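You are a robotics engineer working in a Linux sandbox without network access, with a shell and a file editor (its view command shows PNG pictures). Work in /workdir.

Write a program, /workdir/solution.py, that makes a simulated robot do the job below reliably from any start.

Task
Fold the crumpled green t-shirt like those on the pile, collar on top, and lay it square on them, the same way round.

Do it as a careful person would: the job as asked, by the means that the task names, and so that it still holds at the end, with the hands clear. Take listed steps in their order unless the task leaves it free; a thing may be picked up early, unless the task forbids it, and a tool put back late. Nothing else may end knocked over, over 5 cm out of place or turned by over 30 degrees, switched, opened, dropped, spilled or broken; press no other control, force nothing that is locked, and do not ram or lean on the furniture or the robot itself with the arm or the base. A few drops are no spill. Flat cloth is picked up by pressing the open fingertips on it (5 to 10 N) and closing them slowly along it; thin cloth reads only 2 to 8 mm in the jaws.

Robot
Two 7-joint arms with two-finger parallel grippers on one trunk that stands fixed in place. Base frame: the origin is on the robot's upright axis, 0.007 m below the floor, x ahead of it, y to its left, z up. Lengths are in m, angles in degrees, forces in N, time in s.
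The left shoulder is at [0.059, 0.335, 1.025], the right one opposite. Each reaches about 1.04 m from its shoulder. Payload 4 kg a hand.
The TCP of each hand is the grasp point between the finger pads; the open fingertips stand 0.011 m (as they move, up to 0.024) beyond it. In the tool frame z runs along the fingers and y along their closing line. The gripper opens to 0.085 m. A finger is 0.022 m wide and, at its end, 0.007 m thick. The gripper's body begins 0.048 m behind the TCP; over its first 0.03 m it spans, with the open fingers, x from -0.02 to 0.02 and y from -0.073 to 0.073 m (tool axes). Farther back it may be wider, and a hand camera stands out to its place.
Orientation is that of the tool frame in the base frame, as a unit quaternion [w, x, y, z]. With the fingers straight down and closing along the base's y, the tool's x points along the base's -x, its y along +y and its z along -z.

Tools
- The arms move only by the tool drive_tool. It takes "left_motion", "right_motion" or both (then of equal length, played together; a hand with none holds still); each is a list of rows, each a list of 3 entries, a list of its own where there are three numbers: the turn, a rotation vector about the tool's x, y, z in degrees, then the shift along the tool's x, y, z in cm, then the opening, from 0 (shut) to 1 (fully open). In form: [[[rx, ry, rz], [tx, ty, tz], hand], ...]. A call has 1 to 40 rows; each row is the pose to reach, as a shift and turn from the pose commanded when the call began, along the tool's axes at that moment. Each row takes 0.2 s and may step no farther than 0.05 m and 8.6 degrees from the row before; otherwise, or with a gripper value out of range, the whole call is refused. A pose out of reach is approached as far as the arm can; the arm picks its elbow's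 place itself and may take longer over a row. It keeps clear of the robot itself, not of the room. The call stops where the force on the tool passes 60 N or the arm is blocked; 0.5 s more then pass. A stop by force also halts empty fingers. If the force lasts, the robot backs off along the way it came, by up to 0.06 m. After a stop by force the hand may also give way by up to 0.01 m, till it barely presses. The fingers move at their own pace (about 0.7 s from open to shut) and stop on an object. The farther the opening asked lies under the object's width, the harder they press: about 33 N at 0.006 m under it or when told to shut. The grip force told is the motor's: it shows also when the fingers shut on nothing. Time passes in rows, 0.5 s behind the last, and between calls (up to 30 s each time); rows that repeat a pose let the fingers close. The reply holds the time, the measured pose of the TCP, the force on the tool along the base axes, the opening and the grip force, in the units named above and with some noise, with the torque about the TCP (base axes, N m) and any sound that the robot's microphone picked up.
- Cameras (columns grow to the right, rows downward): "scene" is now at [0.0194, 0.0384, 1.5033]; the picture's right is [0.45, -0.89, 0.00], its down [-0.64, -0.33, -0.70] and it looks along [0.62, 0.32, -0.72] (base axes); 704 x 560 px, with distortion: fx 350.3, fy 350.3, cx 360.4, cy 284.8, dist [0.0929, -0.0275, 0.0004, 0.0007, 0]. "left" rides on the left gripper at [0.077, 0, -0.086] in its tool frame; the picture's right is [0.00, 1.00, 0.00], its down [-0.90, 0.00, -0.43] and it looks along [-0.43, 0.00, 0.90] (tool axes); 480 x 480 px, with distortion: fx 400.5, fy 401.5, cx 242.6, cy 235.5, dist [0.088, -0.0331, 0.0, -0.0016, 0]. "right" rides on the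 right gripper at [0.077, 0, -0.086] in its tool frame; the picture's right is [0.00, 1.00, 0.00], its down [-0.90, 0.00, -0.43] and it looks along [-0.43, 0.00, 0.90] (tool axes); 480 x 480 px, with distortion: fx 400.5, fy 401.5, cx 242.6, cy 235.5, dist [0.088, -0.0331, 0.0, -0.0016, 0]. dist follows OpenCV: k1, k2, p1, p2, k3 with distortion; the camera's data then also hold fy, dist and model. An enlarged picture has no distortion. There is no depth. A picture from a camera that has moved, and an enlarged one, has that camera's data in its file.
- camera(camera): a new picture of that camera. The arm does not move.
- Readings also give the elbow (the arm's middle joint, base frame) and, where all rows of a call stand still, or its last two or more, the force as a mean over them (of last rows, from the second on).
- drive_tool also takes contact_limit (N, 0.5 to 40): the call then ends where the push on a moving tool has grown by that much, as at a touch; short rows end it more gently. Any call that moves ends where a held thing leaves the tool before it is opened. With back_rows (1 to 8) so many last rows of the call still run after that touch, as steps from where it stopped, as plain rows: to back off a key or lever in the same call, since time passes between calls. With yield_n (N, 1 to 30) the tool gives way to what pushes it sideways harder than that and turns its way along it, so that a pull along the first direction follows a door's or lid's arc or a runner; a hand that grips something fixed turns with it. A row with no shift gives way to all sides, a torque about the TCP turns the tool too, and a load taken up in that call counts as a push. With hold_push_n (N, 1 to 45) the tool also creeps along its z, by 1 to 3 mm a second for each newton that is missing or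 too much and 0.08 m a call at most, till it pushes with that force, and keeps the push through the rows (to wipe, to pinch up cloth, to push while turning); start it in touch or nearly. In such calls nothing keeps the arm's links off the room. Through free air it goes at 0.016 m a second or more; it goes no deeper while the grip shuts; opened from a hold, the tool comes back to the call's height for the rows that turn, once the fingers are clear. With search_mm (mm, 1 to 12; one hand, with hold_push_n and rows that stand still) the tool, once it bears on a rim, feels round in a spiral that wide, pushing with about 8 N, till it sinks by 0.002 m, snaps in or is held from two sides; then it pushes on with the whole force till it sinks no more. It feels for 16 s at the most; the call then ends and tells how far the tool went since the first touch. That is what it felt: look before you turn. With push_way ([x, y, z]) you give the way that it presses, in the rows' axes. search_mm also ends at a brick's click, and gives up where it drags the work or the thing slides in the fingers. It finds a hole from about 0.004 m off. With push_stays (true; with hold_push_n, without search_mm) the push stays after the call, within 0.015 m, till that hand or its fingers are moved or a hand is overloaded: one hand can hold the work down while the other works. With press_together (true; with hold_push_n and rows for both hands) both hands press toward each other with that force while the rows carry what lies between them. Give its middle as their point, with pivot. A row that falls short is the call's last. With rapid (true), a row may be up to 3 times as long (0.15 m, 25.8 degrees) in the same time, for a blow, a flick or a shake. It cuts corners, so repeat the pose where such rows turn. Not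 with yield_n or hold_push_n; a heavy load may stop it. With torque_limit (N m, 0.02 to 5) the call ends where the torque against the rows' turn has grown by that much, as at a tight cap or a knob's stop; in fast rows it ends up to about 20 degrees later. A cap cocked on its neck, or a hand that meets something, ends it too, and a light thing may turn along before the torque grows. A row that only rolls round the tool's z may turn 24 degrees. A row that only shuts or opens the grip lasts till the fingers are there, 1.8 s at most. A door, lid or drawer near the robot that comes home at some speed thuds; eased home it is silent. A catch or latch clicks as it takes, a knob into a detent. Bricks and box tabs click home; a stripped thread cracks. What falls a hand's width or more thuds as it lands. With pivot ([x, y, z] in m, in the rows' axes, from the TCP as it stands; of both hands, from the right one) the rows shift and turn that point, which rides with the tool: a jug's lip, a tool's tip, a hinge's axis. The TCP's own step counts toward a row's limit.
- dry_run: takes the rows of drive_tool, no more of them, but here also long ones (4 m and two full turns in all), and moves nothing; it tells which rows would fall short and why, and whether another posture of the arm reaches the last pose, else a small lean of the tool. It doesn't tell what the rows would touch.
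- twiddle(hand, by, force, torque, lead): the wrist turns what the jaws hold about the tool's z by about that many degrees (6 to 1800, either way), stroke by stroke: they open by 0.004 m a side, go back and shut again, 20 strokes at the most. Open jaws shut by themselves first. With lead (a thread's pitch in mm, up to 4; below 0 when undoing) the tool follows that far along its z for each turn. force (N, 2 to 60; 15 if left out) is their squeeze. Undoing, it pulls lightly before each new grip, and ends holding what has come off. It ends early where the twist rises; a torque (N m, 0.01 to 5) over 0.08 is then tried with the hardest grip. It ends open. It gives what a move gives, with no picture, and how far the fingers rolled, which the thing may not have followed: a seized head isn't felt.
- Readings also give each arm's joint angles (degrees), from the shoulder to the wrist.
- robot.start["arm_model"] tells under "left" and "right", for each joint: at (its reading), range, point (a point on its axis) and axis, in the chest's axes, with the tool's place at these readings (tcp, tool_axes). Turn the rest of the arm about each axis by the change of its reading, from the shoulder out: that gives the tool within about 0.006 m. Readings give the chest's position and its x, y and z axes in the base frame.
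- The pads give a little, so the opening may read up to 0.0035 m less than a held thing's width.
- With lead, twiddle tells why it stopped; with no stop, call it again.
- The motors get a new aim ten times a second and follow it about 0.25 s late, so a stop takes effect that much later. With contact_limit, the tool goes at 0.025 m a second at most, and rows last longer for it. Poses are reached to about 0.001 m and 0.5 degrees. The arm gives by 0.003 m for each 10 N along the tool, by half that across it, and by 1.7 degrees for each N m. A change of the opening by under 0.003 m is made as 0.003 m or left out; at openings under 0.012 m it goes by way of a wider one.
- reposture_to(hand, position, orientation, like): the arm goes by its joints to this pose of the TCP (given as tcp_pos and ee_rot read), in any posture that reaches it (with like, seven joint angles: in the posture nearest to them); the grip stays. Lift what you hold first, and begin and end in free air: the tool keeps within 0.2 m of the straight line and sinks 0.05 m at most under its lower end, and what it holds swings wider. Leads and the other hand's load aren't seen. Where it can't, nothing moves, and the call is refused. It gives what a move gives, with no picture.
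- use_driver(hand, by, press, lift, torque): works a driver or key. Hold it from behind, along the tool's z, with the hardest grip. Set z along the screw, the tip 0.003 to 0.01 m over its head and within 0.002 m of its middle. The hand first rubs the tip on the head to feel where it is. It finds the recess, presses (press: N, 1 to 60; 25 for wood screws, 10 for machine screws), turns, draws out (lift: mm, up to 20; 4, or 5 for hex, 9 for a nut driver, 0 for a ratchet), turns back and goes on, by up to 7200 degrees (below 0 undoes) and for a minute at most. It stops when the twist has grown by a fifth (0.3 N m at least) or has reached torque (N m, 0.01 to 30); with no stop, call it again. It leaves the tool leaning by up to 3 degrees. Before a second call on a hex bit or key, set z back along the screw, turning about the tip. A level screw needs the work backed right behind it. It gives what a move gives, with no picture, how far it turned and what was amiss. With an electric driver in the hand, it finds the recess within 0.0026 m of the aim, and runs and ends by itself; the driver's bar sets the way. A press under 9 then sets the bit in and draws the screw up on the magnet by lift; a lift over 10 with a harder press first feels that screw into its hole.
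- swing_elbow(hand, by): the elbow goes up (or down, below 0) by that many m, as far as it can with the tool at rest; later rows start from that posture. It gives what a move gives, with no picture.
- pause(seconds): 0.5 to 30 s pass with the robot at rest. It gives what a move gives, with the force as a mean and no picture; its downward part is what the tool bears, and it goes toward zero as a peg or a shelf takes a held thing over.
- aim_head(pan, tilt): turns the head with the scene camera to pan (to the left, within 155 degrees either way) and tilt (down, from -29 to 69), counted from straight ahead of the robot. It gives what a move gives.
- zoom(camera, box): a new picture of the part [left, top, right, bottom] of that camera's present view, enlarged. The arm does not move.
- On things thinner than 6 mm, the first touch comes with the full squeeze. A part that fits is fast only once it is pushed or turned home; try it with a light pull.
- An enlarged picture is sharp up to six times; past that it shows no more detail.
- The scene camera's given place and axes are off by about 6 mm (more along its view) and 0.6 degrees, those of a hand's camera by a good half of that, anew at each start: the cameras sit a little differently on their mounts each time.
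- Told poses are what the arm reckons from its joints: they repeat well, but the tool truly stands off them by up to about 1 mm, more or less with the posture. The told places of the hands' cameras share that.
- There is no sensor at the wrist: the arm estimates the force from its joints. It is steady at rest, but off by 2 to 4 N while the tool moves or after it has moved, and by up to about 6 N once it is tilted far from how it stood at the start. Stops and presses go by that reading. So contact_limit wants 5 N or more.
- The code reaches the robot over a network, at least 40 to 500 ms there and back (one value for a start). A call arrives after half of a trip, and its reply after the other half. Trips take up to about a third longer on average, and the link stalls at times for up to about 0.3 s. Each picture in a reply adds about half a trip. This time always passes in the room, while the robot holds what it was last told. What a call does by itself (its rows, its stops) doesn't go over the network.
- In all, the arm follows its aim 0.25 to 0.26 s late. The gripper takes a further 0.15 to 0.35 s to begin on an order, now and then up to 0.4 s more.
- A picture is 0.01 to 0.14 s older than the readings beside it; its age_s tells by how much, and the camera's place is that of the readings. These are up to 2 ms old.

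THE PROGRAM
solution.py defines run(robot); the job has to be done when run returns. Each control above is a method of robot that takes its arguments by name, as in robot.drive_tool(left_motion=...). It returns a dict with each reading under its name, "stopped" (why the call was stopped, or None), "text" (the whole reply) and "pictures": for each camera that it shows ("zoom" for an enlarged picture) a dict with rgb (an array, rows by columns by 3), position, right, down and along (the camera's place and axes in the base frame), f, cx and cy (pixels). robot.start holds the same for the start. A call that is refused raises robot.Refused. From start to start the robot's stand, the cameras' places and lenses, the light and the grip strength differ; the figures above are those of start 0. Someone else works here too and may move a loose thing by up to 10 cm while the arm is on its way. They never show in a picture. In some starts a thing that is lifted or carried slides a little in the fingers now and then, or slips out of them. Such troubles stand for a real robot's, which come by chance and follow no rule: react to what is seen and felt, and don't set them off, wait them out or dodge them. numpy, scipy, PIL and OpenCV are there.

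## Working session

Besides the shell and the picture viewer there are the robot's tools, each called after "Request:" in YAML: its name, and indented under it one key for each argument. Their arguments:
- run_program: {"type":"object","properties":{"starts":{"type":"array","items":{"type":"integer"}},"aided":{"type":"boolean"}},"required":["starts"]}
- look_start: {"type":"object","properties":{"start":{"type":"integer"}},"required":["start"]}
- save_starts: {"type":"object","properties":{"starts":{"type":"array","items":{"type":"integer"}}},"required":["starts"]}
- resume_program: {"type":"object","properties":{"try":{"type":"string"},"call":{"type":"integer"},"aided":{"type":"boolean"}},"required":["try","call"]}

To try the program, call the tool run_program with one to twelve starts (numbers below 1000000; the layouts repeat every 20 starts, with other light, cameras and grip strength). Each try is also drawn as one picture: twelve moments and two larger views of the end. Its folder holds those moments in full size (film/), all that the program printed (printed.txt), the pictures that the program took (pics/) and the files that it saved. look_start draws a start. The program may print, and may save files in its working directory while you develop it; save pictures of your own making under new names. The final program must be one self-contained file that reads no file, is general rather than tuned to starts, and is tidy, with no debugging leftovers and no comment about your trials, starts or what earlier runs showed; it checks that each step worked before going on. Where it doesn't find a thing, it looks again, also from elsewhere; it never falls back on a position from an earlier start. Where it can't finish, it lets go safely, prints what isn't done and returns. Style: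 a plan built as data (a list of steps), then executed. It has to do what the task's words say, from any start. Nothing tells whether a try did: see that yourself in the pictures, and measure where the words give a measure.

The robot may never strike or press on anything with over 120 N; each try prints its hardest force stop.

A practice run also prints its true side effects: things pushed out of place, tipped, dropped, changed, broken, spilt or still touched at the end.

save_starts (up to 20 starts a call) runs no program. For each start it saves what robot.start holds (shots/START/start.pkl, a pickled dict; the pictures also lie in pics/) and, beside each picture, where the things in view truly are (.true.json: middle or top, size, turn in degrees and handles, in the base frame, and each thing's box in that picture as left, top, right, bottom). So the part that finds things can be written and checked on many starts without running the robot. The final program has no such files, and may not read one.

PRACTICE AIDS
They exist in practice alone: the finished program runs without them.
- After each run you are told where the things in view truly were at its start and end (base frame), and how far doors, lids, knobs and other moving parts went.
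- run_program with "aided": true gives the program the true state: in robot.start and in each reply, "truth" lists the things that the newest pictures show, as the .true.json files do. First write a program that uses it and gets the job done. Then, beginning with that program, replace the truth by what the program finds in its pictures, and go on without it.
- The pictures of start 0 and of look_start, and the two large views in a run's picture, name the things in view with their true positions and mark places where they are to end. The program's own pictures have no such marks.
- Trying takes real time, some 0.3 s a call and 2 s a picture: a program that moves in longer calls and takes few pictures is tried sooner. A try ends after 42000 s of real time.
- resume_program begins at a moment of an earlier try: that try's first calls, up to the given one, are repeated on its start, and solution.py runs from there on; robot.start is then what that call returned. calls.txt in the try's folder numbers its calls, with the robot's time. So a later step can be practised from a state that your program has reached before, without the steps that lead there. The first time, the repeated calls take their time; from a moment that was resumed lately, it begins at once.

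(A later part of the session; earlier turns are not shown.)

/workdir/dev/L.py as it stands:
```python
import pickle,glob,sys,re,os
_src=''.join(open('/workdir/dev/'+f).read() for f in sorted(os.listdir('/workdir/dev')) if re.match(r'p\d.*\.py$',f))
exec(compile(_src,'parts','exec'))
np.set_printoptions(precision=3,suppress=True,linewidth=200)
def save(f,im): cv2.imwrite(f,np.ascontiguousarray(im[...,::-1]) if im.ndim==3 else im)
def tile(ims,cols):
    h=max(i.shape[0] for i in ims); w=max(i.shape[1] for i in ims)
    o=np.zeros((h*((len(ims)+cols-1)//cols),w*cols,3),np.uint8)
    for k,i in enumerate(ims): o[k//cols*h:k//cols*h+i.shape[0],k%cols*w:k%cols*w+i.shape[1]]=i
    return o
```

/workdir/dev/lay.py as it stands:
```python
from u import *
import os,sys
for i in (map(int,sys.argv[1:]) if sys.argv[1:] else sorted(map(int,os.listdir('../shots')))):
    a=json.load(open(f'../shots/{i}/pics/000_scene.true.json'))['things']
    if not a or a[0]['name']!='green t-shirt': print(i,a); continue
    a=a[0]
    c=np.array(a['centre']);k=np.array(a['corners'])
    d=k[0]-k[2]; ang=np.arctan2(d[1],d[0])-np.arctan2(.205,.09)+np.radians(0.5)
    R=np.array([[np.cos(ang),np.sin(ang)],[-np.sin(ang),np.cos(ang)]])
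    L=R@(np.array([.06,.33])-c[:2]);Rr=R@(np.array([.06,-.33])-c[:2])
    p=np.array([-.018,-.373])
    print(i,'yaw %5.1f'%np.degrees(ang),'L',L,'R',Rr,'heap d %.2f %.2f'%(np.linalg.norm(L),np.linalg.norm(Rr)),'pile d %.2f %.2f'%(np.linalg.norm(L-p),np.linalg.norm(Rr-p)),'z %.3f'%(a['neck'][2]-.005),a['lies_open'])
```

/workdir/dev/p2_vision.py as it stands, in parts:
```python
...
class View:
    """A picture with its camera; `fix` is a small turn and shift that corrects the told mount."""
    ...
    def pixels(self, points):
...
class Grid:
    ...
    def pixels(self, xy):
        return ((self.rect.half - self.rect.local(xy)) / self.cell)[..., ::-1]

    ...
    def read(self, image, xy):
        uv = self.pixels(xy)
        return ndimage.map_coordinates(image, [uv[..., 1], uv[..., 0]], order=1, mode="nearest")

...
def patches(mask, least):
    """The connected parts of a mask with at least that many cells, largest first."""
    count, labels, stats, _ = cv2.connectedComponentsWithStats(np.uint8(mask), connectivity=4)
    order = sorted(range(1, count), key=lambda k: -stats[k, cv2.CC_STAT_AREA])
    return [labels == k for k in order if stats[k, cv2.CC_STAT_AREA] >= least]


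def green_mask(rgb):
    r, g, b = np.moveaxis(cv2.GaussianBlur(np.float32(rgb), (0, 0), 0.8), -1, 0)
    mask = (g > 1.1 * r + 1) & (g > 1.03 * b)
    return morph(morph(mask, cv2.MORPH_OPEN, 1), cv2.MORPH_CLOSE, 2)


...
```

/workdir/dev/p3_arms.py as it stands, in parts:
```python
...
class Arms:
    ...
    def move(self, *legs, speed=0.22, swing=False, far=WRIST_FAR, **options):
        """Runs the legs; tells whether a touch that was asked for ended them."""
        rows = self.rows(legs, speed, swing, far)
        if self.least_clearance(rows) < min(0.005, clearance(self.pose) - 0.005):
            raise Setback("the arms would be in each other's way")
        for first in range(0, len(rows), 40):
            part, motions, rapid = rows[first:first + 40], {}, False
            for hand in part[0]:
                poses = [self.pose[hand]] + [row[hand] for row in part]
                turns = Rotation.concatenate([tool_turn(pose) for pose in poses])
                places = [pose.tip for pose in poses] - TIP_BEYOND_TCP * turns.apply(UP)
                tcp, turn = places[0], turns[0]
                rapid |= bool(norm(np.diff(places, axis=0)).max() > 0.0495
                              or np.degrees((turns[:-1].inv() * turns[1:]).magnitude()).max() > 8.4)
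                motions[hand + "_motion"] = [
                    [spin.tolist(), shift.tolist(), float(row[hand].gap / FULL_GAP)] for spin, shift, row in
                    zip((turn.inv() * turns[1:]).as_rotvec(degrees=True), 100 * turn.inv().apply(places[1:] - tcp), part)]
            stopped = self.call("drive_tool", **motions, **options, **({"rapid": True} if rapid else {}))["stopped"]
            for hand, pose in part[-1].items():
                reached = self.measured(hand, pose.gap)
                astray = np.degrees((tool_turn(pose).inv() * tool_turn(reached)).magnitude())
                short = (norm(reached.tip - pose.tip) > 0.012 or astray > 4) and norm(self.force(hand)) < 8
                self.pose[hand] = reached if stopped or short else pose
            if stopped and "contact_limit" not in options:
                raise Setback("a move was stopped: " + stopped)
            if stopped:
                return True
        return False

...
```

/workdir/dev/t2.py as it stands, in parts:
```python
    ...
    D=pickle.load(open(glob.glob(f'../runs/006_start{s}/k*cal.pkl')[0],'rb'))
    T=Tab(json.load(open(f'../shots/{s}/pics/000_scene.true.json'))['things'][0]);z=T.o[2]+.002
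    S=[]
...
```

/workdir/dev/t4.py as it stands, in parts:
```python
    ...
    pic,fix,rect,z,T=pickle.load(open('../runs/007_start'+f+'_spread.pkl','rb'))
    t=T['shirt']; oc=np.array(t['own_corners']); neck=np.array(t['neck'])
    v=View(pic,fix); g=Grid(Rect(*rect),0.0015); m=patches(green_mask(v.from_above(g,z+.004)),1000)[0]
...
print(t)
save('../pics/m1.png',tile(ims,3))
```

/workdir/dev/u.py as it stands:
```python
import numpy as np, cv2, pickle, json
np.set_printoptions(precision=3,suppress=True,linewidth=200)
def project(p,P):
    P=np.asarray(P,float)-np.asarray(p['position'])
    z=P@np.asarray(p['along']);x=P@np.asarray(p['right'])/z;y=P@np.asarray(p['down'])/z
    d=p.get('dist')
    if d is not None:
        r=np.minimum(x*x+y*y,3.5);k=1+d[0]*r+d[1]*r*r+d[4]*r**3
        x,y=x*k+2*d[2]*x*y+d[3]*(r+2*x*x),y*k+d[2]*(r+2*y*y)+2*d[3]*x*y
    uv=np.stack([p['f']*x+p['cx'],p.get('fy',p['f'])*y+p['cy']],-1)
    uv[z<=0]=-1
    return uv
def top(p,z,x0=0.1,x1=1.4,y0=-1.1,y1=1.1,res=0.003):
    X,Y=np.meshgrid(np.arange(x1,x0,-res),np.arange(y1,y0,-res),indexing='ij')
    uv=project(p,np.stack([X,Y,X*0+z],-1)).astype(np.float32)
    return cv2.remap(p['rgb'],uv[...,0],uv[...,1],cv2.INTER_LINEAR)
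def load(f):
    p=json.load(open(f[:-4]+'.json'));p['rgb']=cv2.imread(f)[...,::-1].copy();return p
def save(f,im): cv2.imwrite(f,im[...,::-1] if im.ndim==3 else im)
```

View /workdir/pics/m1.png

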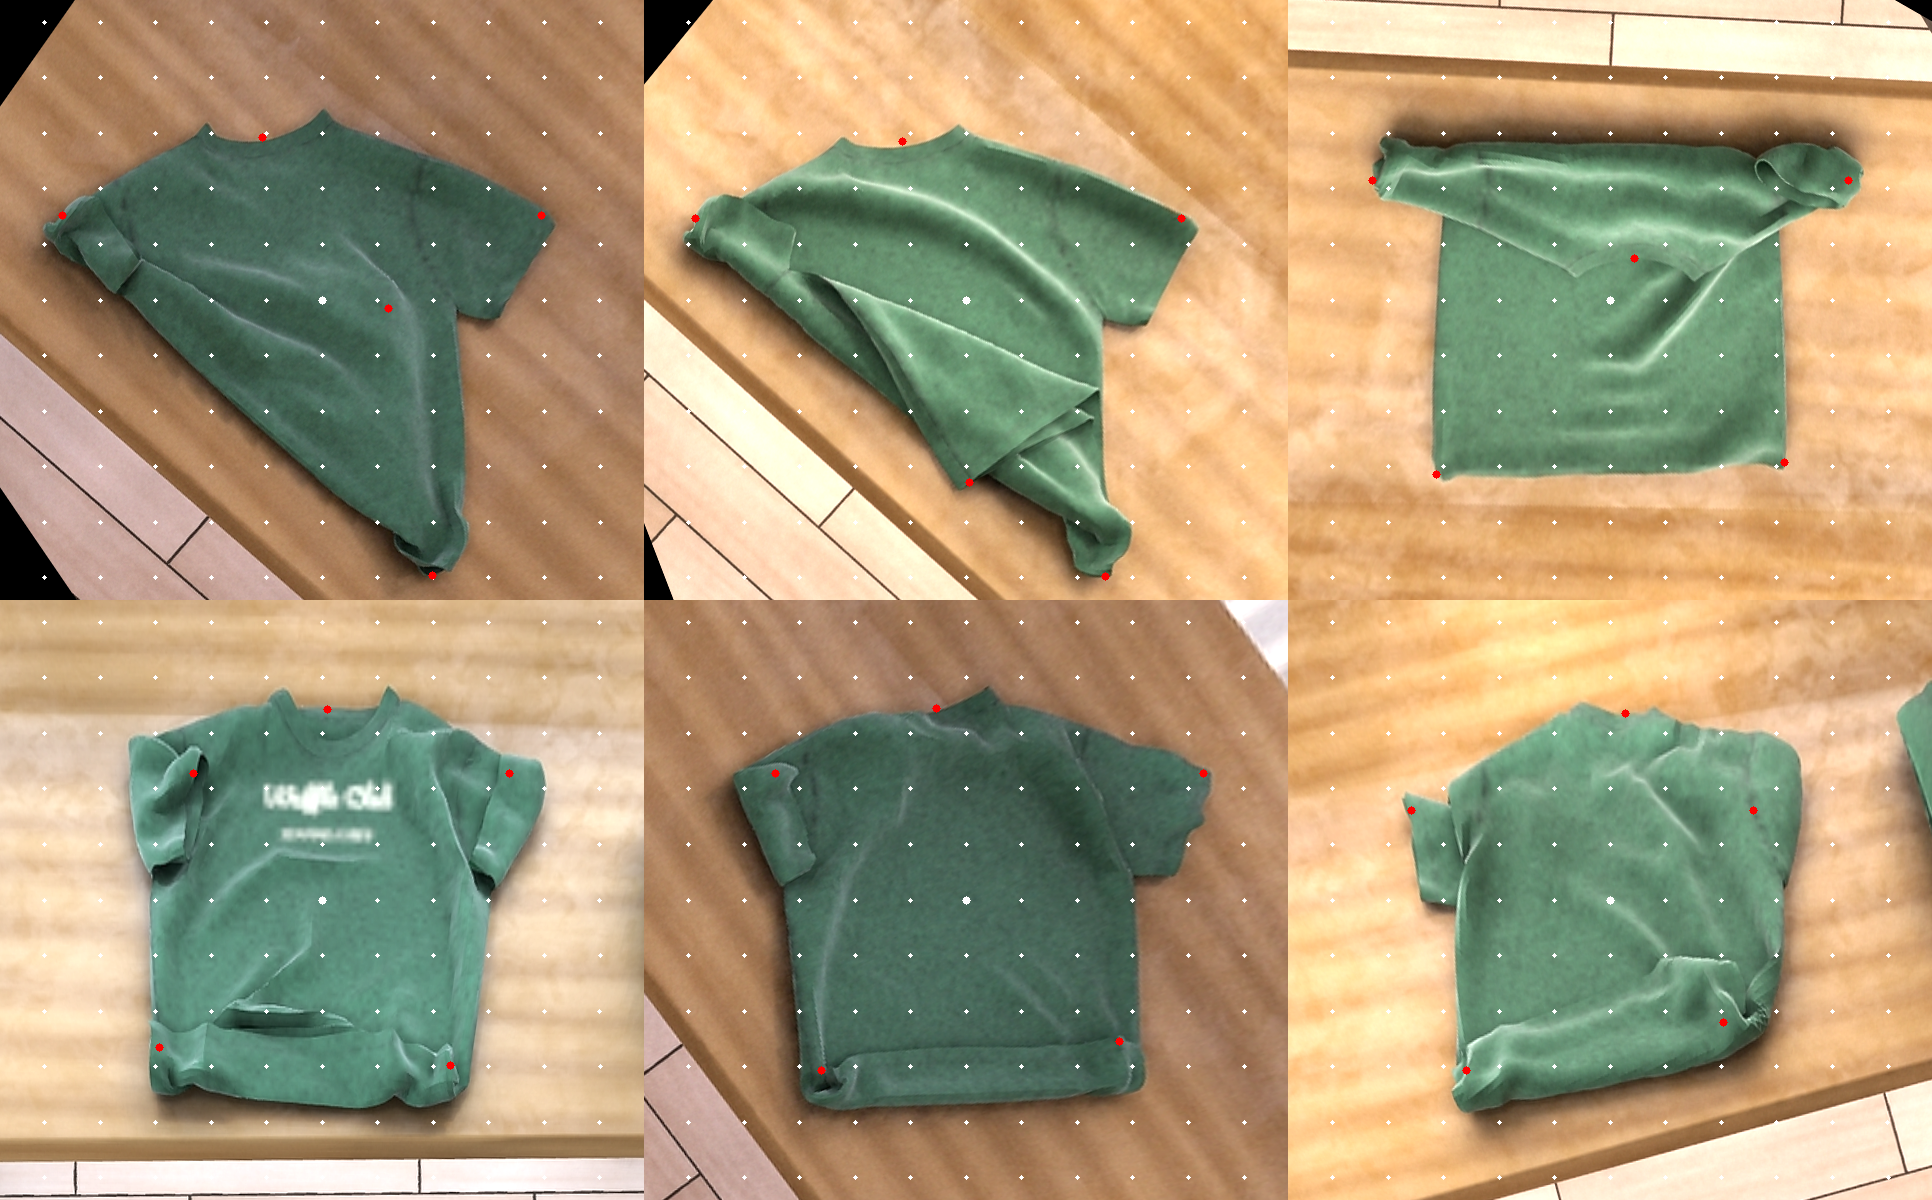

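```bash
cd /workdir/runs; for s in 19 1; do echo == $s; head -1 007_start$s/log.txt; awk '/^#19 /{p=1} p' 007_start$s/log.txt | grep -v truth | sed -E 's/ j \[.*//; s/drive_tool //; s/ +/ /g' | awk '/^#/{printf "\n%s",$0;next}{printf " |%s",$0}' | cut -c1-260 | head -44; done
```

```text
== 19
{'push': False, 'dz': 0.0025}

#19 t=42 rows 13 real 5 sim 3.8 {'rapid': True}  | l [0.67 0.048 0.766] hd -25 ln 0 w 0.0448 F [0.4, -0.8, -0.4] g 0.0 | err mm {'l': array([-4., -3., 3.]), 'r': array([ 2., -3., 0.])}
#20 t=43 rows 2 real 9 sim 1.0  | l [0.67 0.048 0.751] hd -25 ln 0 w 0.0448 F [-0.6, 0.0, 1.1] g 0.1 | err mm {'l': array([-3., -3., 3.]), 'r': array([ 2., -3., 0.])}
#21 t=45 rows 5 real 29 sim 2.1  | l [0.671 0.048 0.754] hd -25 ln 0 w 0.0036 F [-1.0, -0.8, 2.3] g 39.9 | err mm {'l': array([-3., -3., 3.]), 'r': array([ 2., -3., 0.])}
#22 t=53 rows 34 real 100 sim 7.4  | l [0.637 0.436 0.79 ] hd 10 ln 0 w 0.0036 F [-1.9, 0.5, 1.8] g 39.6 | err mm {'l': array([-0., -2., 2.]), 'r': array([ 2., -3., 0.])}
#23 t=53 zoom rows 0 real 2 sim 0.0  |rope length 0.3626474530824535 0.014294857640799893
#24 t=57 rows 15 real 63 sim 4.5 {'rapid': True}  | r [0.734 0.108 0.767] hd 33 ln 16 w 0.0452 F [-1.6, 0.3, 0.2] g 0.0 | err mm {'l': array([-2., -3., 1.]), 'r': array([-2., -0., 1.])}
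#25 t=58 rows 2 real 19 sim 1.1  | r [0.735 0.109 0.755] hd 33 ln 16 w 0.0452 F [-3.0, 0.8, 5.9] g 0.8 | err mm {'l': array([-2., -3., 1.]), 'r': array([-1., 0., 5.])}
#26 t=65 rows 5 real 121 sim 6.5  | r [0.735 0.109 0.756] hd 33 ln 16 w 0.0036 F [-1.9, 0.3, 3.9] g 10.9 | err mm {'l': array([-2., -3., 1.]), 'r': array([-2., 0., 2.])}
#27 t=67 rows 8 real 35 sim 2.1  | l [0.636 0.435 0.844] hd 10 ln 0 w 0.0408 F [-0.1, 0.3, 0.3] g 0.0 | err mm {'l': array([-1., -3., 2.]), 'r': array([-2., 0., 2.])}
#28 t=69 rows 8 real 34 sim 2.4 {'rapid': True}  | l [0.248 0.683 1.031] hd 62 ln 0 w 0.0504 F [-0.8, 1.4, 2.4] g 0.0
#29 t=77 rows 35 real 85 sim 7.6  | r [ 0.684 -0.101 0.789] hd 21 ln 0 w 0.0032 F [-1.7, -0.1, 0.4] g 10.0
#30 t=77 zoom rows 0 real 2 sim 0.0  |rope length 0.431154162309648 0.022725373014053314
#31 t=80 rows 11 real 38 sim 3.0 {'rapid': True}  | l [0.726 0.306 0.764] hd -2 ln 0 w 0.0456 F [-0.5, 0.1, 1.0] g 0.1 | err mm {'l': array([-2., -3., 1.]), 'r': array([-1., -1., 1.])}
#32 t=81 rows 2 real 14 sim 1.0  | l [0.725 0.306 0.75 ] hd -2 ln 0 w 0.0456 F [0.0, 0.0, 3.4] g 0.0 | err mm {'l': array([-2., -3., 3.]), 'r': array([-1., -1., 1.])}
#33 t=82 rows 5 real 24 sim 1.6  | l [0.726 0.306 0.753] hd -2 ln 0 w 0.0072 F [0.0, -0.8, 3.4] g 2.8 | err mm {'l': array([-2., -3., 2.]), 'r': array([-1., -1., 1.])} |spread [-0.216 0.024] 95.0 1.0 33.53693131188702
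#34 t=86 rows 13 real 48 sim 3.4  | l [0.909 0.297 1.129] hd 9 ln 43 w 0.0040 F [0.7, -0.1, -0.8] g 39.5 | r [ 0.946 -0.116 1.128] hd 32 ln 52 w 0.0032 F [-4.2, 1.8, 0.1] g 10.4 | err mm {'l': array([-1., -3., 1.]), 'r': array([-1., 1., -0.])}
#35 t=86 zoom rows 0 real 1 sim 0.0 
#36 t=90 rows 16 real 47 sim 4.2  | l [0.61 0.271 0.766] hd 9 ln 0 w 0.0040 F [-0.9, -0.4, 1.8] g 39.7 | r [ 0.647 -0.144 0.764] hd 32 ln 0 w 0.0032 F [-1.4, 0.7, 0.9] g 10.1 | err mm {'l': array([-2., -3., 3.]), 'r': array([-1., -1., 1.])}
#37 t=92 rows 8 real 21 sim 2.1  | l [0.61 0.272 0.82 ] hd 9 ln 0 w 0.0400 F [-1.3, -0.3, 0.9] g 0.1 | r [ 0.647 -0.143 0.818] hd 32 ln 0 w 0.0404 F [-0.7, 0.8, -1.7] g 0.1 | err mm {'l': array([-2., -2., 2.]), 'r': array([-1., -0., 0.])}
#38 t=96 rows 10 real 2 sim 3.4 {'rapid': True}  | l [0.248 0.684 1.031] hd 62 ln 0 w 0.0500 F [-0.5, 0.6, 1.6] g 0.0 | r [ 0.25 -0.686 1.031] hd -62 ln 0 w 0.0504 F [-1.4, -2.3, 2.0] g 0.1 | err mm {'l': array([1., 1., 1.]), 'r': array([ 2., -3., 1.])}
#39 t=96 zoom rows 0 real 1 sim 0.0 
#40 t=100 rows 14 real 10 sim 4.4 {'rapid': True}  | l [0.842 0.083 0.77 ] hd -18 ln 19 w 0.0452 F [-1.0, 0.5, -0.8] g 0.1 | r [ 0.65 -0.146 0.764] hd 17 ln 0 w 0.0452 F [-0.9, -0.2, 0.4] g 0.0 | err mm {'l': array([-2., -3., 4.]), 'r': array([-1., -1., 1.])}
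#41 t=102 rows 2 real 18 sim 1.7  | l [0.842 0.082 0.754] hd -18 ln 18 w 0.0452 F [-1.3, 1.7, 0.9] g 0.1 | r [ 0.651 -0.145 0.751] hd 17 ln 0 w 0.0456 F [-1.3, -1.4, 5.9] g 0.6 | err mm {'l': array([-2., -3., 3.]), 'r': array([-0., -0., 3.])}
#42 t=104 rows 5 real 30 sim 2.1  | l [0.841 0.082 0.756] hd -18 ln 18 w 0.0024 F [-1.5, 0.3, -0.3] g 11.9 | r [ 0.652 -0.145 0.754] hd 18 ln 0 w 0.0060 F [-1.8, -0.6, 4.1] g 8.3 | err mm {'l': array([-3., -3., 2.]), 'r': array([ 0., -0., 3.])} |spread [-0.216
#43 t=108 rows 16 real 53 sim 4.0  | l [0.948 0.249 1.151] hd 22 ln 51 w 0.0020 F [0.2, -5.0, -1.0] g 40.2 | r [ 0.946 -0.119 1.148] hd 58 ln 54 w 0.0056 F [-4.0, 9.4, -2.2] g 6.0 | err mm {'l': array([ -2., -11., 3.]), 'r': array([-3., 10., 0.])}
#44 t=108 zoom rows 0 real 2 sim 0.0 
#45 t=112 rows 16 real 40 sim 4.0  | l [0.629 0.255 0.767] hd 22 ln 1 w 0.0020 F [0.2, -4.5, 2.0] g 40.2 | r [ 0.63 -0.125 0.767] hd 58 ln 1 w 0.0032 F [-1.8, 5.3, 1.0] g 39.9 | err mm {'l': array([-0., -6., 4.]), 'r': array([1., 4., 4.])}
#46 t=114 rows 8 real 13 sim 2.3  | l [0.628 0.258 0.82 ] hd 22 ln 0 w 0.0400 F [0.4, -1.1, 0.7] g 0.0 | r [ 0.629 -0.129 0.818] hd 57 ln 0 w 0.0404 F [-1.9, 0.1, 0.2] g 0.0 | err mm {'l': array([-2., -2., 2.]), 'r': array([-1., -0., 0.])}
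#47 t=118 rows 11 real 3 sim 3.5 {'rapid': True}  | l [0.248 0.683 1.031] hd 62 ln 0 w 0.0500 F [-0.3, 0.2, 2.1] g 0.1 | r [ 0.249 -0.686 1.03 ] hd -62 ln 0 w 0.0504 F [-1.6, 2.6, 1.0] g 0.2 | err mm {'l': array([0., 0., 1.]), 'r': array([ 1., -3., -0.])}
#48 t=118 zoom rows 0 real 1 sim 0.0 
#49 t=121 rows 15 real 5 sim 3.9 {'rapid': True}  | l [0.865 0.184 0.768] hd -10 ln 18 w 0.0448 F [1.4, 0.4, 0.0] g 0.1 | r [ 0.874 -0.044 0.768] hd 20 ln 27 w 0.0452 F [-2.4, -0.5, 1.4] g 0.1 | err mm {'l': array([-3., -4., 2.]), 'r': array([-1., 0., 0.])}
#50 t=123 rows 2 real 8 sim 1.2  | l [0.866 0.185 0.753] hd -10 ln 19 w 0.0448 F [-1.0, 1.1, -0.8] g 0.0 | r [ 0.874 -0.044 0.753] hd 20 ln 26 w 0.0452 F [-3.1, 0.1, 2.5] g 0.3 | err mm {'l': array([-2., -3., 2.]), 'r': array([-1., 0., 1.])}
#51 t=126 rows 5 real 29 sim 3.4  | l [0.865 0.184 0.756] hd -10 ln 19 w 0.0048 F [-0.4, -2.7, 0.1] g 6.1 | r [ 0.874 -0.043 0.756] hd 20 ln 27 w 0.0048 F [-4.3, 2.7, 0.6] g 11.5 | err mm {'l': array([-2., -4., 2.]), 'r': array([-1., 1., 0.])} |spread [-0.216 
#52 t=130 rows 14 real 33 sim 3.5  | l [1.008 0.179 1.211] hd -12 ln 69 w 0.0048 F [-0.8, 1.9, -2.1] g 5.7 | r [ 1.008 -0.05 1.207] hd 18 ln 75 w 0.0048 F [-5.3, 3.9, 0.7] g 10.8 | err mm {'l': array([-2., -4., 3.]), 'r': array([-2., 2., -1.])}
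#53 t=130 zoom rows 0 real 1 sim 0.0 
#54 t=134 rows 19 real 39 sim 4.6  | l [0.627 0.18 0.765] hd -12 ln 0 w 0.0048 F [0.5, -4.0, 1.5] g 6.3 | r [ 0.628 -0.052 0.765] hd 18 ln 0 w 0.0048 F [-1.4, 3.8, 1.0] g 11.2 | err mm {'l': array([-3., -3., 2.]), 'r': array([-2., 0., 2.])}
#55 t=136 rows 8 real 11 sim 2.2  | l [0.628 0.181 0.82 ] hd -12 ln 0 w 0.0400 F [-1.0, 0.5, 1.8] g 0.1 | r [ 0.629 -0.053 0.819] hd 18 ln 0 w 0.0400 F [-1.1, -0.4, -0.7] g 0.0
#56 t=140 rows 11 real 2 sim 3.5 {'rapid': True}  | l [0.249 0.684 1.031] hd 62 ln 0 w 0.0500 F [-0.3, 1.7, 2.8] g 0.1 | r [ 0.249 -0.685 1.031] hd -62 ln 0 w 0.0500 F [-1.6, -0.5, 0.9] g 0.1
#57 t=140 zoom rows 0 real 1 sim 0.0 
== 1
{'push': False, 'dz': 0.001}

#19 t=47 rows 10 real 7 sim 3.6 {'rapid': True}  | r [ 0.611 -0.297 0.753] hd 3 ln 0 w 0.0446 F [-2.1, 0.9, 1.5] g 0.2
#20 t=48 rows 3 real 17 sim 1.4  | r [ 0.612 -0.297 0.74 ] hd 3 ln 0 w 0.0457 F [-1.8, -0.6, 8.3] g 1.8 | err mm {'l': array([ 0., -1., 2.]), 'r': array([1., 0., 3.])}
#21 t=50 rows 5 real 26 sim 1.7  | r [ 0.612 -0.298 0.743] hd 3 ln 0 w 0.0079 F [-1.6, 0.1, 7.1] g 8.4 | err mm {'l': array([ 0., -1., 2.]), 'r': array([ 2., -1., 3.])}
#22 t=59 rows 38 real 116 sim 8.4  | r [ 0.622 -0.344 0.778] hd -1 ln 0 w 0.0050 F [-2.0, 0.9, 1.1] g 19.8
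#23 t=59 zoom rows 0 real 4 sim 0.0 
#24 t=59 zoom rows 0 real 5 sim 0.0  |rope length 0.35577541355931963 0.0020179529379380054
#25 t=63 rows 15 real 55 sim 4.7 {'rapid': True}  | l [ 0.742 -0.034 0.757] hd -28 ln 10 w 0.0454 F [0.2, -0.5, 0.6] g 0.1 | err mm {'l': array([-1., -3., 2.]), 'r': array([ 0., 0., -1.])}
#26 t=65 rows 3 real 19 sim 1.3  | l [ 0.741 -0.034 0.741] hd -28 ln 10 w 0.0454 F [0.6, -1.3, 1.1] g 0.2 | err mm {'l': array([-2., -3., 2.]), 'r': array([ 0., 0., -1.])}
#27 t=66 rows 5 real 31 sim 1.9  | l [ 0.741 -0.034 0.744] hd -28 ln 10 w 0.0047 F [1.9, -1.0, 0.3] g 7.9 | err mm {'l': array([-2., -3., 2.]), 'r': array([ 0., 0., -1.])}
#28 t=69 rows 8 real 37 sim 2.3  | r [ 0.622 -0.345 0.833] hd -2 ln 0 w 0.0400 F [-0.9, 1.3, -0.2] g 0.0 | err mm {'l': array([-2., -3., 2.]), 'r': array([ 1., -0., -1.])}
#29 t=71 rows 8 real 36 sim 2.5 {'rapid': True}  | r [ 0.247 -0.681 1.032] hd -62 ln 0 w 0.0500 F [-1.4, 0.9, 0.1] g 0.1 | err mm {'l': array([-2., -3., 2.]), 'r': array([-0., 3., 2.])}
#30 t=79 rows 35 real 96 sim 7.8  | l [0.62 0.192 0.781] hd -14 ln 0 w 0.0040 F [0.1, -2.3, 1.2] g 19.7 | err mm {'l': array([-1., -3., 2.]), 'r': array([0., 2., 1.])}
#31 t=79 zoom rows 0 real 3 sim 0.0 
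#32 t=79 zoom rows 0 real 4 sim 0.0  |rope length 0.45975824869974746 0.007034001579689547
#33 t=83 rows 12 real 43 sim 3.9 {'rapid': True}  | r [ 0.706 -0.237 0.753] hd 8 ln 1 w 0.0454 F [-0.9, 0.6, 0.4] g 0.1 | err mm {'l': array([-1., -3., 2.]), 'r': array([ 1., -0., -1.])}
#34 t=84 rows 3 real 20 sim 1.3  | r [ 0.707 -0.236 0.739] hd 8 ln 0 w 0.0457 F [-2.6, -0.1, 7.7] g 1.4 | err mm {'l': array([-1., -3., 2.]), 'r': array([ 2., -0., 2.])}
#35 t=86 rows 5 real 27 sim 1.7  | r [ 0.706 -0.236 0.742] hd 8 ln 0 w 0.0036 F [-2.0, 1.7, 5.2] g 8.5 | err mm {'l': array([-1., -3., 2.]), 'r': array([1., 1., 2.])} |spread [-0.216 0.288] 90.0 1.0 25.775182301375235
#36 t=90 rows 13 real 57 sim 4.4  | l [0.883 0.207 1.118] hd -24 ln 39 w 0.0040 F [1.5, -1.3, 0.7] g 19.1 | r [ 0.886 -0.237 1.116] hd -3 ln 38 w 0.0036 F [-1.2, 0.5, 1.1] g 8.0 | err mm {'l': array([-1., -3., -1.]), 'r': array([ 2., -0., -3.])}
#37 t=90 zoom rows 0 real 4 sim 0.0 
#38 t=96 rows 16 real 61 sim 5.2  | l [0.583 0.207 0.755] hd -24 ln 0 w 0.0040 F [1.2, -1.7, -0.1] g 19.4 | r [ 0.585 -0.236 0.753] hd -3 ln 1 w 0.0036 F [-1.0, 1.6, -0.2] g 8.0 | err mm {'l': array([-1., -3., 2.]), 'r': array([ 1., -0., -1.])}
#39 t=98 rows 8 real 18 sim 2.3  | l [0.583 0.208 0.811] hd -24 ln 0 w 0.0400 F [1.9, -1.0, 0.7] g 0.1 | r [ 0.585 -0.236 0.808] hd -3 ln 0 w 0.0407 F [-1.1, 0.6, -1.4] g 0.1
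#40 t=101 rows 9 real 2 sim 2.7 {'rapid': True}  | l [0.248 0.682 1.031] hd 62 ln 0 w 0.0500 F [0.2, 0.4, 0.8] g 0.1 | r [ 0.247 -0.681 1.031] hd -62 ln 0 w 0.0504 F [-2.6, 0.1, -0.9] g 0.1
#41 t=101 zoom rows 0 real 1 sim 0.0 
#42 t=105 rows 14 real 13 sim 4.8 {'rapid': True}  | l [0.59 0.199 0.756] hd -14 ln 0 w 0.0454 F [0.0, 0.0, 0.7] g 0.2 | r [ 0.851 -0.084 0.758] hd 17 ln 19 w 0.0457 F [-1.5, -0.2, 0.1] g 0.0
#43 t=107 rows 3 real 13 sim 1.4  | l [0.591 0.199 0.742] hd -14 ln 0 w 0.0457 F [-0.3, 0.8, 7.2] g 0.2 | r [ 0.851 -0.084 0.743] hd 17 ln 19 w 0.0457 F [-0.8, 0.7, 3.1] g 0.5 | err mm {'l': array([-0., -2., 5.]), 'r': array([ 3., -1., 2.])}
#44 t=108 rows 5 real 25 sim 1.7  | l [0.591 0.197 0.745] hd -14 ln 0 w 0.0050 F [2.0, -2.2, 5.4] g 13.2 | r [ 0.85 -0.084 0.744] hd 17 ln 19 w 0.0047 F [-1.0, 2.0, 3.0] g 5.2 | err mm {'l': array([ 0., -4., 5.]), 'r': array([ 2., -0., 0.])} |spread [-0.216 0.
#45 t=113 rows 16 real 68 sim 4.9  | l [0.9 0.1 1.14] hd -56 ln 46 w 0.0047 F [0.9, -2.3, 0.4] g 13.9 | r [ 0.902 -0.287 1.137] hd -25 ln 42 w 0.0047 F [-0.7, 2.2, 0.9] g 5.4
#46 t=113 zoom rows 0 real 3 sim 0.0 
#47 t=119 rows 16 real 57 sim 5.2  | l [0.579 0.1 0.756] hd -56 ln 0 w 0.0047 F [1.6, -0.2, 1.4] g 13.1 | r [ 0.582 -0.288 0.752] hd -25 ln 0 w 0.0047 F [0.3, 1.8, 1.1] g 4.9 | err mm {'l': array([-2., -2., 2.]), 'r': array([ 1., 0., -1.])}
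#48 t=121 rows 8 real 22 sim 2.4  | l [0.579 0.1 0.811] hd -56 ln 0 w 0.0400 F [0.8, -0.1, 2.5] g 0.1 | r [ 0.583 -0.288 0.808] hd -25 ln 0 w 0.0396 F [-2.0, 0.7, 1.4] g 0.0 | err mm {'l': array([-1., -2., 3.]), 'r': array([ 2., 0., -1.])}
#49 t=124 rows 11 real 3 sim 2.9 {'rapid': True}  | l [0.248 0.682 1.032] hd 62 ln 0 w 0.0500 F [1.1, 0.3, 0.4] g 0.1 | r [ 0.247 -0.681 1.031] hd -62 ln 0 w 0.0497 F [-0.9, -0.3, 0.5] g 0.1
#50 t=124 zoom rows 0 real 1 sim 0.0 
#51 t=128 rows 14 real 5 sim 4.2 {'rapid': True}  | l [0.832 0.063 0.758] hd -19 ln 18 w 0.0454 F [2.6, -0.8, 0.3] g 0.0 | r [ 0.845 -0.22 0.754] hd 8 ln 13 w 0.0446 F [-0.6, 0.9, -0.4] g 0.0 | err mm {'l': array([-2., -3., 1.]), 'r': array([ 1., -1., -3.])}
#52 t=129 rows 3 real 9 sim 1.3  | l [0.831 0.063 0.742] hd -19 ln 17 w 0.0454 F [1.4, 0.4, 1.9] g 0.1 | r [ 0.845 -0.22 0.741] hd 8 ln 13 w 0.0454 F [-2.6, -0.3, 5.8] g 0.3 | err mm {'l': array([-2., -3., 2.]), 'r': array([ 2., -1., 2.])}
#53 t=136 rows 5 real 60 sim 6.8  | l [0.831 0.06 0.745] hd -19 ln 18 w 0.0036 F [1.2, -4.2, 3.0] g 20.0 | r [ 0.846 -0.216 0.743] hd 8 ln 13 w 0.0050 F [-1.5, 3.6, 4.0] g 4.3 | err mm {'l': array([-2., -6., 1.]), 'r': array([2., 3., 1.])} |spread [-0.136 0.06
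#54 t=141 rows 16 real 33 sim 4.8  | l [0.777 0.14 1.201] hd 34 ln 33 w 0.0036 F [2.4, -0.9, -0.8] g 20.1 | r [0.974 0.008 1.196] hd 61 ln 70 w 0.0040 F [-1.8, 0.0, -0.2] g 1.8 | err mm {'l': array([-0., -3., 2.]), 'r': array([ 3., -0., -3.])}
#55 t=141 zoom rows 0 real 2 sim 0.0 
#56 t=147 rows 19 real 34 sim 5.7  | l [ 0.558 -0.17 0.757] hd 34 ln 0 w 0.0036 F [0.7, 1.0, 1.7] g 19.4 | r [ 0.753 -0.303 0.752] hd 61 ln 0 w 0.0040 F [-1.0, 0.1, 0.6] g 2.3 | err mm {'l': array([-2., -2., 3.]), 'r': array([ 1., 0., -1.])}
#57 t=150 rows 8 real 10 sim 3.1  | l [ 0.558 -0.17 0.811] hd 34 ln 0 w 0.0403 F [1.2, 0.5, 0.8] g 0.0 | r [ 0.753 -0.303 0.807] hd 61 ln 0 w 0.0400 F [0.5, 0.7, -0.3] g 0.0 | err mm {'l': array([-2., -2., 2.]), 'r': array([ 1., -0., -2.])}
#58 t=153 rows 13 real 2 sim 3.6 {'rapid': True}  | l [0.249 0.682 1.032] hd 62 ln 0 w 0.0504 F [0.5, -0.1, 0.7] g 0.1 | r [ 0.248 -0.681 1.03 ] hd -62 ln 0 w 0.0500 F [-2.3, 0.6, -0.8] g 0.0
#59 t=153 zoom rows 0 real 1 sim 0.0 
```

```bash
cd /workdir/dev
cat > t5.py <<'E'
from L import *
import json,u
ims=[]
for s in (5,0,15,10):
    d='../runs/007_start%d/'%s
    f=sorted(glob.glob(d+'pics/*'))
    log=open(d+'log.txt').read()
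    f=[x for x in f if x.endswith('png')]
    n=int(os.path.basename(glob.glob(d+'d*heap.jpg')[0])[1:4])
    pic=u.load([x for x in f if 'zoom' in x][4])
    k=glob.glob(d+'k*pkl'); fix=pickle.load(open(k[0],'rb'))[1] if k else np.zeros(6)
    t=json.load(open(f'../shots/{s}/pics/000_scene.true.json'))['things'][0]
    v=View(pic,fix); c=v.pixels(np.array(t['centre'])); S=5
    im=cv2.resize(cv2.getRectSubPix(v.rgb,(170,140),tuple(c)),None,fx=S,fy=S,interpolation=cv2.INTER_CUBIC)
    for i,p in enumerate(t['own_corners']+[t['neck']]):
        q=tuple(np.int32((v.pixels(np.array(p))-c+[85,70])*S)); cv2.circle(im,q,4,(255,0,0),-1); cv2.putText(im,'%s %.0f'%(['h0','h1','s1','s0','n'][i],1000*(p[2]-t['neck'][2])),q,0,.6,(255,255,0),2)
    ims.append(im)
save('../pics/m1.png',tile(ims,2))
st=pickle.load(open('../shots/0/start.pkl','rb'))
print([j['range'] for j in st['arm_model']['left']['joints']] if 'joints' in st['arm_model']['left'] else st['arm_model']['left'])
E
python t5.py; for n in 0 1 3 7 14 15 16 19 20 21 22 23 27 101 102 104 105 106 107 108 1009 1012; do python lay.py $n; done 2>&1 | cut -c1-170 | sort -u | head -40
```

```text
{'at': [-12.34, 25.89, 32.02, 75.05, -13.51, 82.74, -136.49], 'range': [[-175.0, 175.0], [-126.0, 126.0], [-175.0, 175.0], [2.0, 145.0], [-175.0, 175.0], [-117.0, 117.0], [-175.0, 175.0]], 'point': [[0.06, 0.33, -0.1284], [0.0589, 0.3353, 0.0], [0.1472, 0.3611, 0.1893], [0.2411, 0.3761, 0.377], [0.3954, 0.5136, 0.3494], [0.4719, 0.5857, 0.336], [0.4721, 0.5857, 0.1686]], 'axis': [[0.0, 0.0, -1.0], [-0.2136, 0.9769, 0.0], [0.4266, 0.0933, 0.8996], [-0.6471, 0.7263, 0.2316], [0.7205, 0.682, -0.1257], [-0.6875, 0.7262, -0.0001], [0.0005, 0.0003, -1.0]], 'slides': [False, False, False, False, False, False, False], 'tcp': [0.4721, 0.5857, 0.0265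], 'tool_axes': [[-1.0, 0.0014, -0.0005], [0.0014, 1.0, 0.0003], [0.0005, 0.0003, -1.0]]}
0 yaw  47.7 L [-0.411  0.483] R [-0.899  0.038] heap d 0.63 0.90 pile d 0.94 0.97 z 0.745 0.21
1 yaw  -2.4 L [-0.661  0.632] R [-0.633 -0.027] heap d 0.91 0.63 pile d 1.19 0.71 z 0.736 0.21
1009 yaw   4.5 L [-0.604  0.615] R [-0.656 -0.043] heap d 0.86 0.66 pile d 1.15 0.72 z 0.747 0.21
101 yaw  -2.5 L [-0.662  0.631] R [-0.633 -0.028] heap d 0.91 0.63 pile d 1.19 0.71 z 0.734 0.21
1012 yaw  51.1 L [-0.418  0.45 ] R [-0.932  0.036] heap d 0.61 0.93 pile d 0.92 1.00 z 0.737 0.21
102 yaw  -1.6 L [-0.645  0.635] R [-0.627 -0.025] heap d 0.90 0.63 pile d 1.19 0.70 z 0.728 0.21
104 yaw  47.9 L [-0.425  0.464] R [-0.914  0.022] heap d 0.63 0.91 pile d 0.93 0.98 z 0.732 0.21
105 yaw   0.4 L [-0.647  0.606] R [-0.651 -0.053] heap d 0.89 0.65 pile d 1.16 0.71 z 0.746 0.21
106 yaw  48.6 L [-0.407  0.487] R [-0.902  0.05 ] heap d 0.63 0.90 pile d 0.94 0.98 z 0.738 0.21
107 yaw  40.3 L [-0.459  0.609] R [-0.886  0.106] heap d 0.76 0.89 pile d 1.08 0.99 z 0.732 0.21
108 yaw   6.2 L [-0.591  0.529] R [-0.662 -0.128] heap d 0.79 0.67 pile d 1.07 0.69 z 0.745 0.21
14 yaw   0.5 L [-0.643  0.405] R [-0.649 -0.255] heap d 0.76 0.70 pile d 1.00 0.64 z 0.747 0.21
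15 yaw   4.0 L [-0.759  0.385] R [-0.805 -0.274] heap d 0.85 0.85 pile d 1.06 0.79 z 0.733 0.21
16 yaw  40.4 L [-0.472  0.501] R [-0.899 -0.002] heap d 0.69 0.90 pile d 0.98 0.96 z 0.741 0.21
19 yaw   4.3 L [-0.674  0.354] R [-0.724 -0.304] heap d 0.76 0.79 pile d 0.98 0.71 z 0.746 0.21
20 yaw  47.7 L [-0.411  0.483] R [-0.899  0.038] heap d 0.63 0.90 pile d 0.94 0.97 z 0.742 0.21
21 yaw  -2.5 L [-0.662  0.631] R [-0.633 -0.028] heap d 0.91 0.63 pile d 1.19 0.71 z 0.744 0.21
22 yaw  -1.6 L [-0.645  0.635] R [-0.627 -0.025] heap d 0.90 0.63 pile d 1.19 0.70 z 0.730 0.21
23 yaw  50.8 L [-0.41  0.45] R [-0.921  0.033] heap d 0.61 0.92 pile d 0.91 0.99 z 0.743 0.21
27 yaw  40.4 L [-0.459  0.31 ] R [-0.887 -0.193] heap d 0.55 0.91 pile d 0.81 0.89 z 0.737 0.21
3 yaw  50.8 L [-0.41  0.45] R [-0.921  0.033] heap d 0.61 0.92 pile d 0.91 0.99 z 0.743 0.21
7 yaw  40.3 L [-0.459  0.609] R [-0.886  0.106] heap d 0.76 0.89 pile d 1.08 0.99 z 0.730 0.21
```

View /workdir/pics/m1.png

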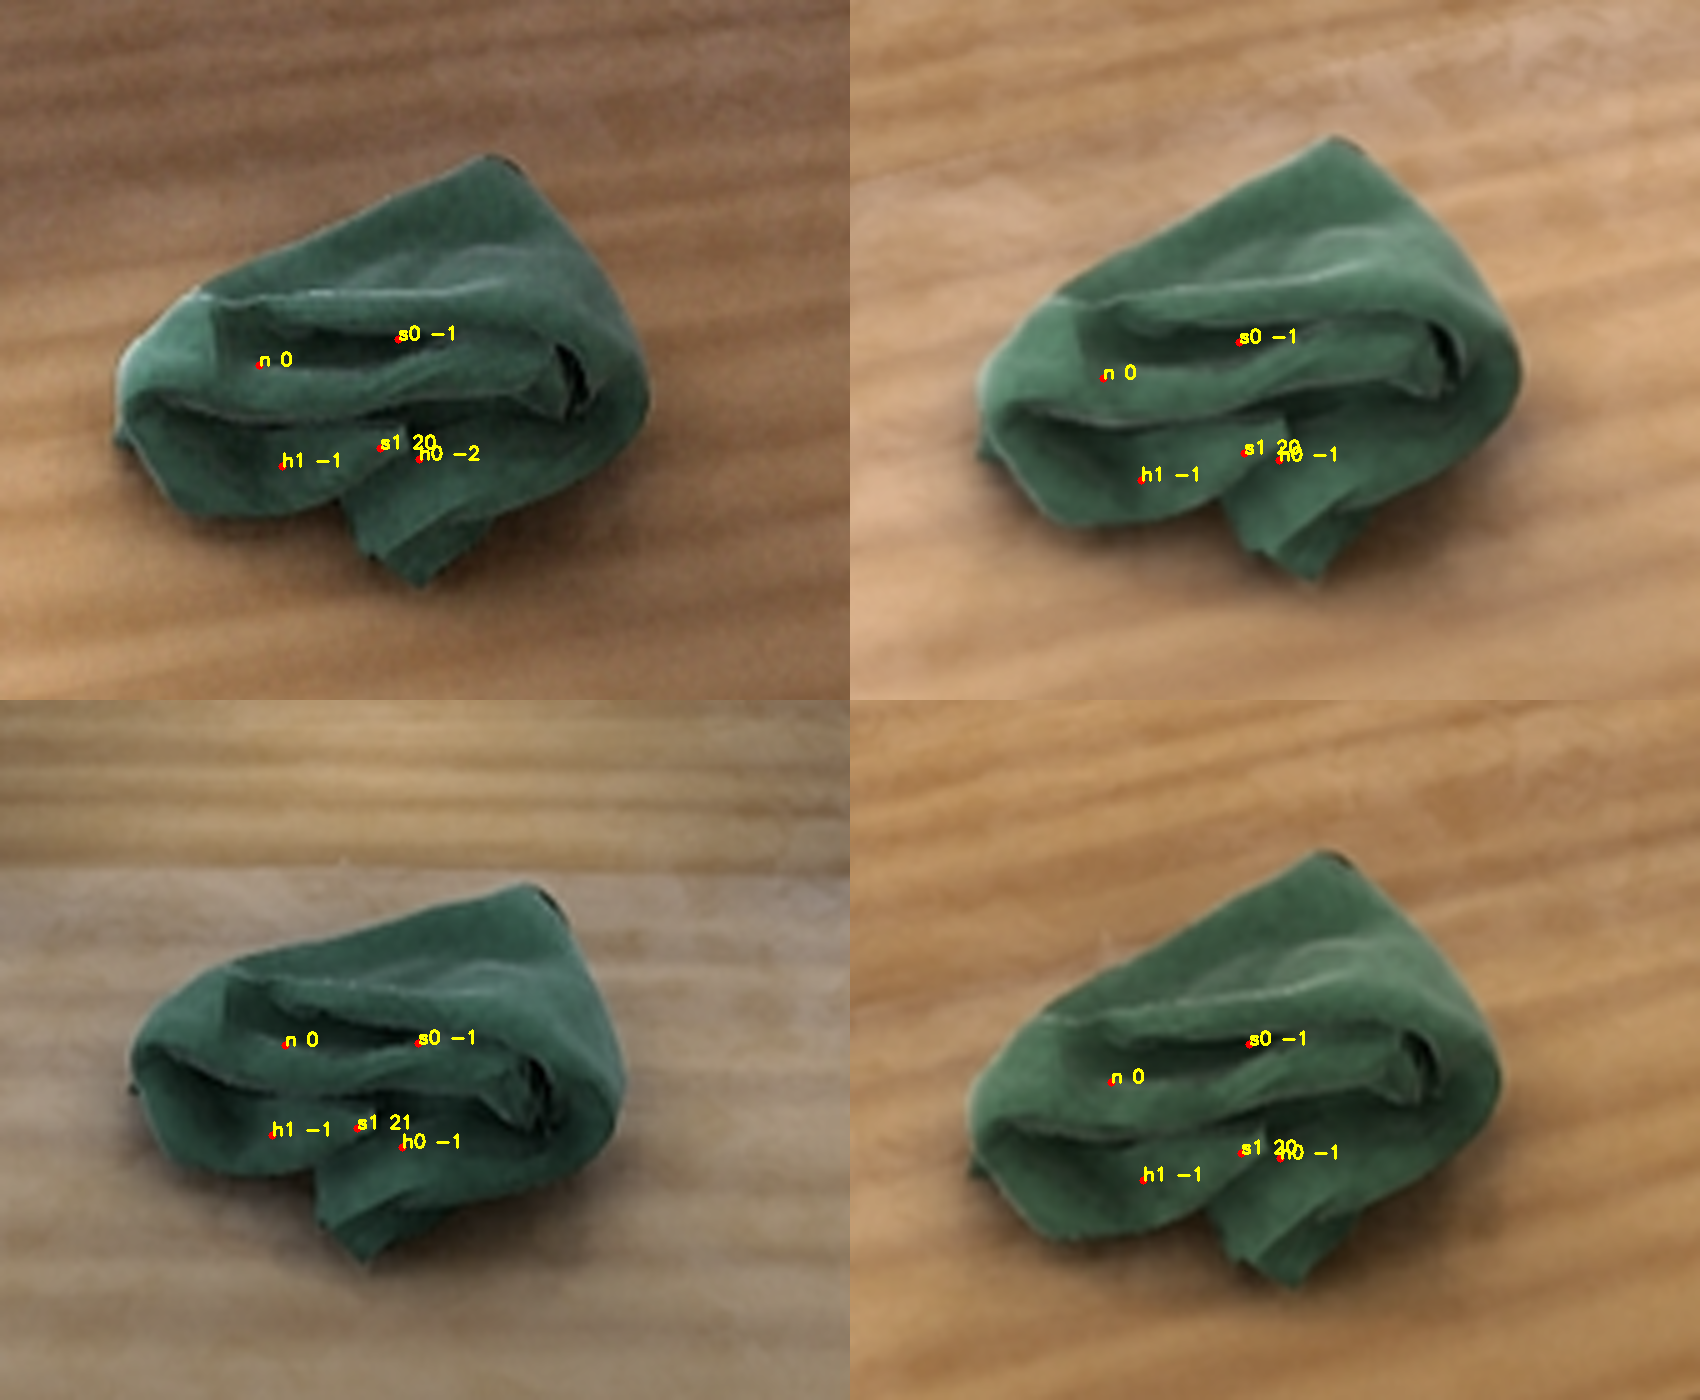

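```bash
cd /workdir/dev; cat > t6.py <<'E'
from L import *
ims=[]
for s in (0,1,2,3,5,7,10,12,13,14,15,19):
    for f in sorted(glob.glob('../runs/007_start%d/d*rope.jpg'%s)):
        im=cv2.imread(f)[...,::-1].copy()
        ms=patches(green_mask(im),3000); m=max(ms,key=lambda m:np.ptp(np.argwhere(m),axis=0).max())
        c=(np.argwhere(m).min(0)+np.argwhere(m).max(0))[::-1]/2
        o=cv2.getRectSubPix(im,(380,260),tuple(c)); o=cv2.resize(o,None,fx=1.2,fy=1.2); cv2.putText(o,str(s),(5,20),0,.6,(255,255,0),2); ims.append(o)
save('../pics/m1.png',tile(ims,4))
E
python t6.py
```

```text
(no output)
```

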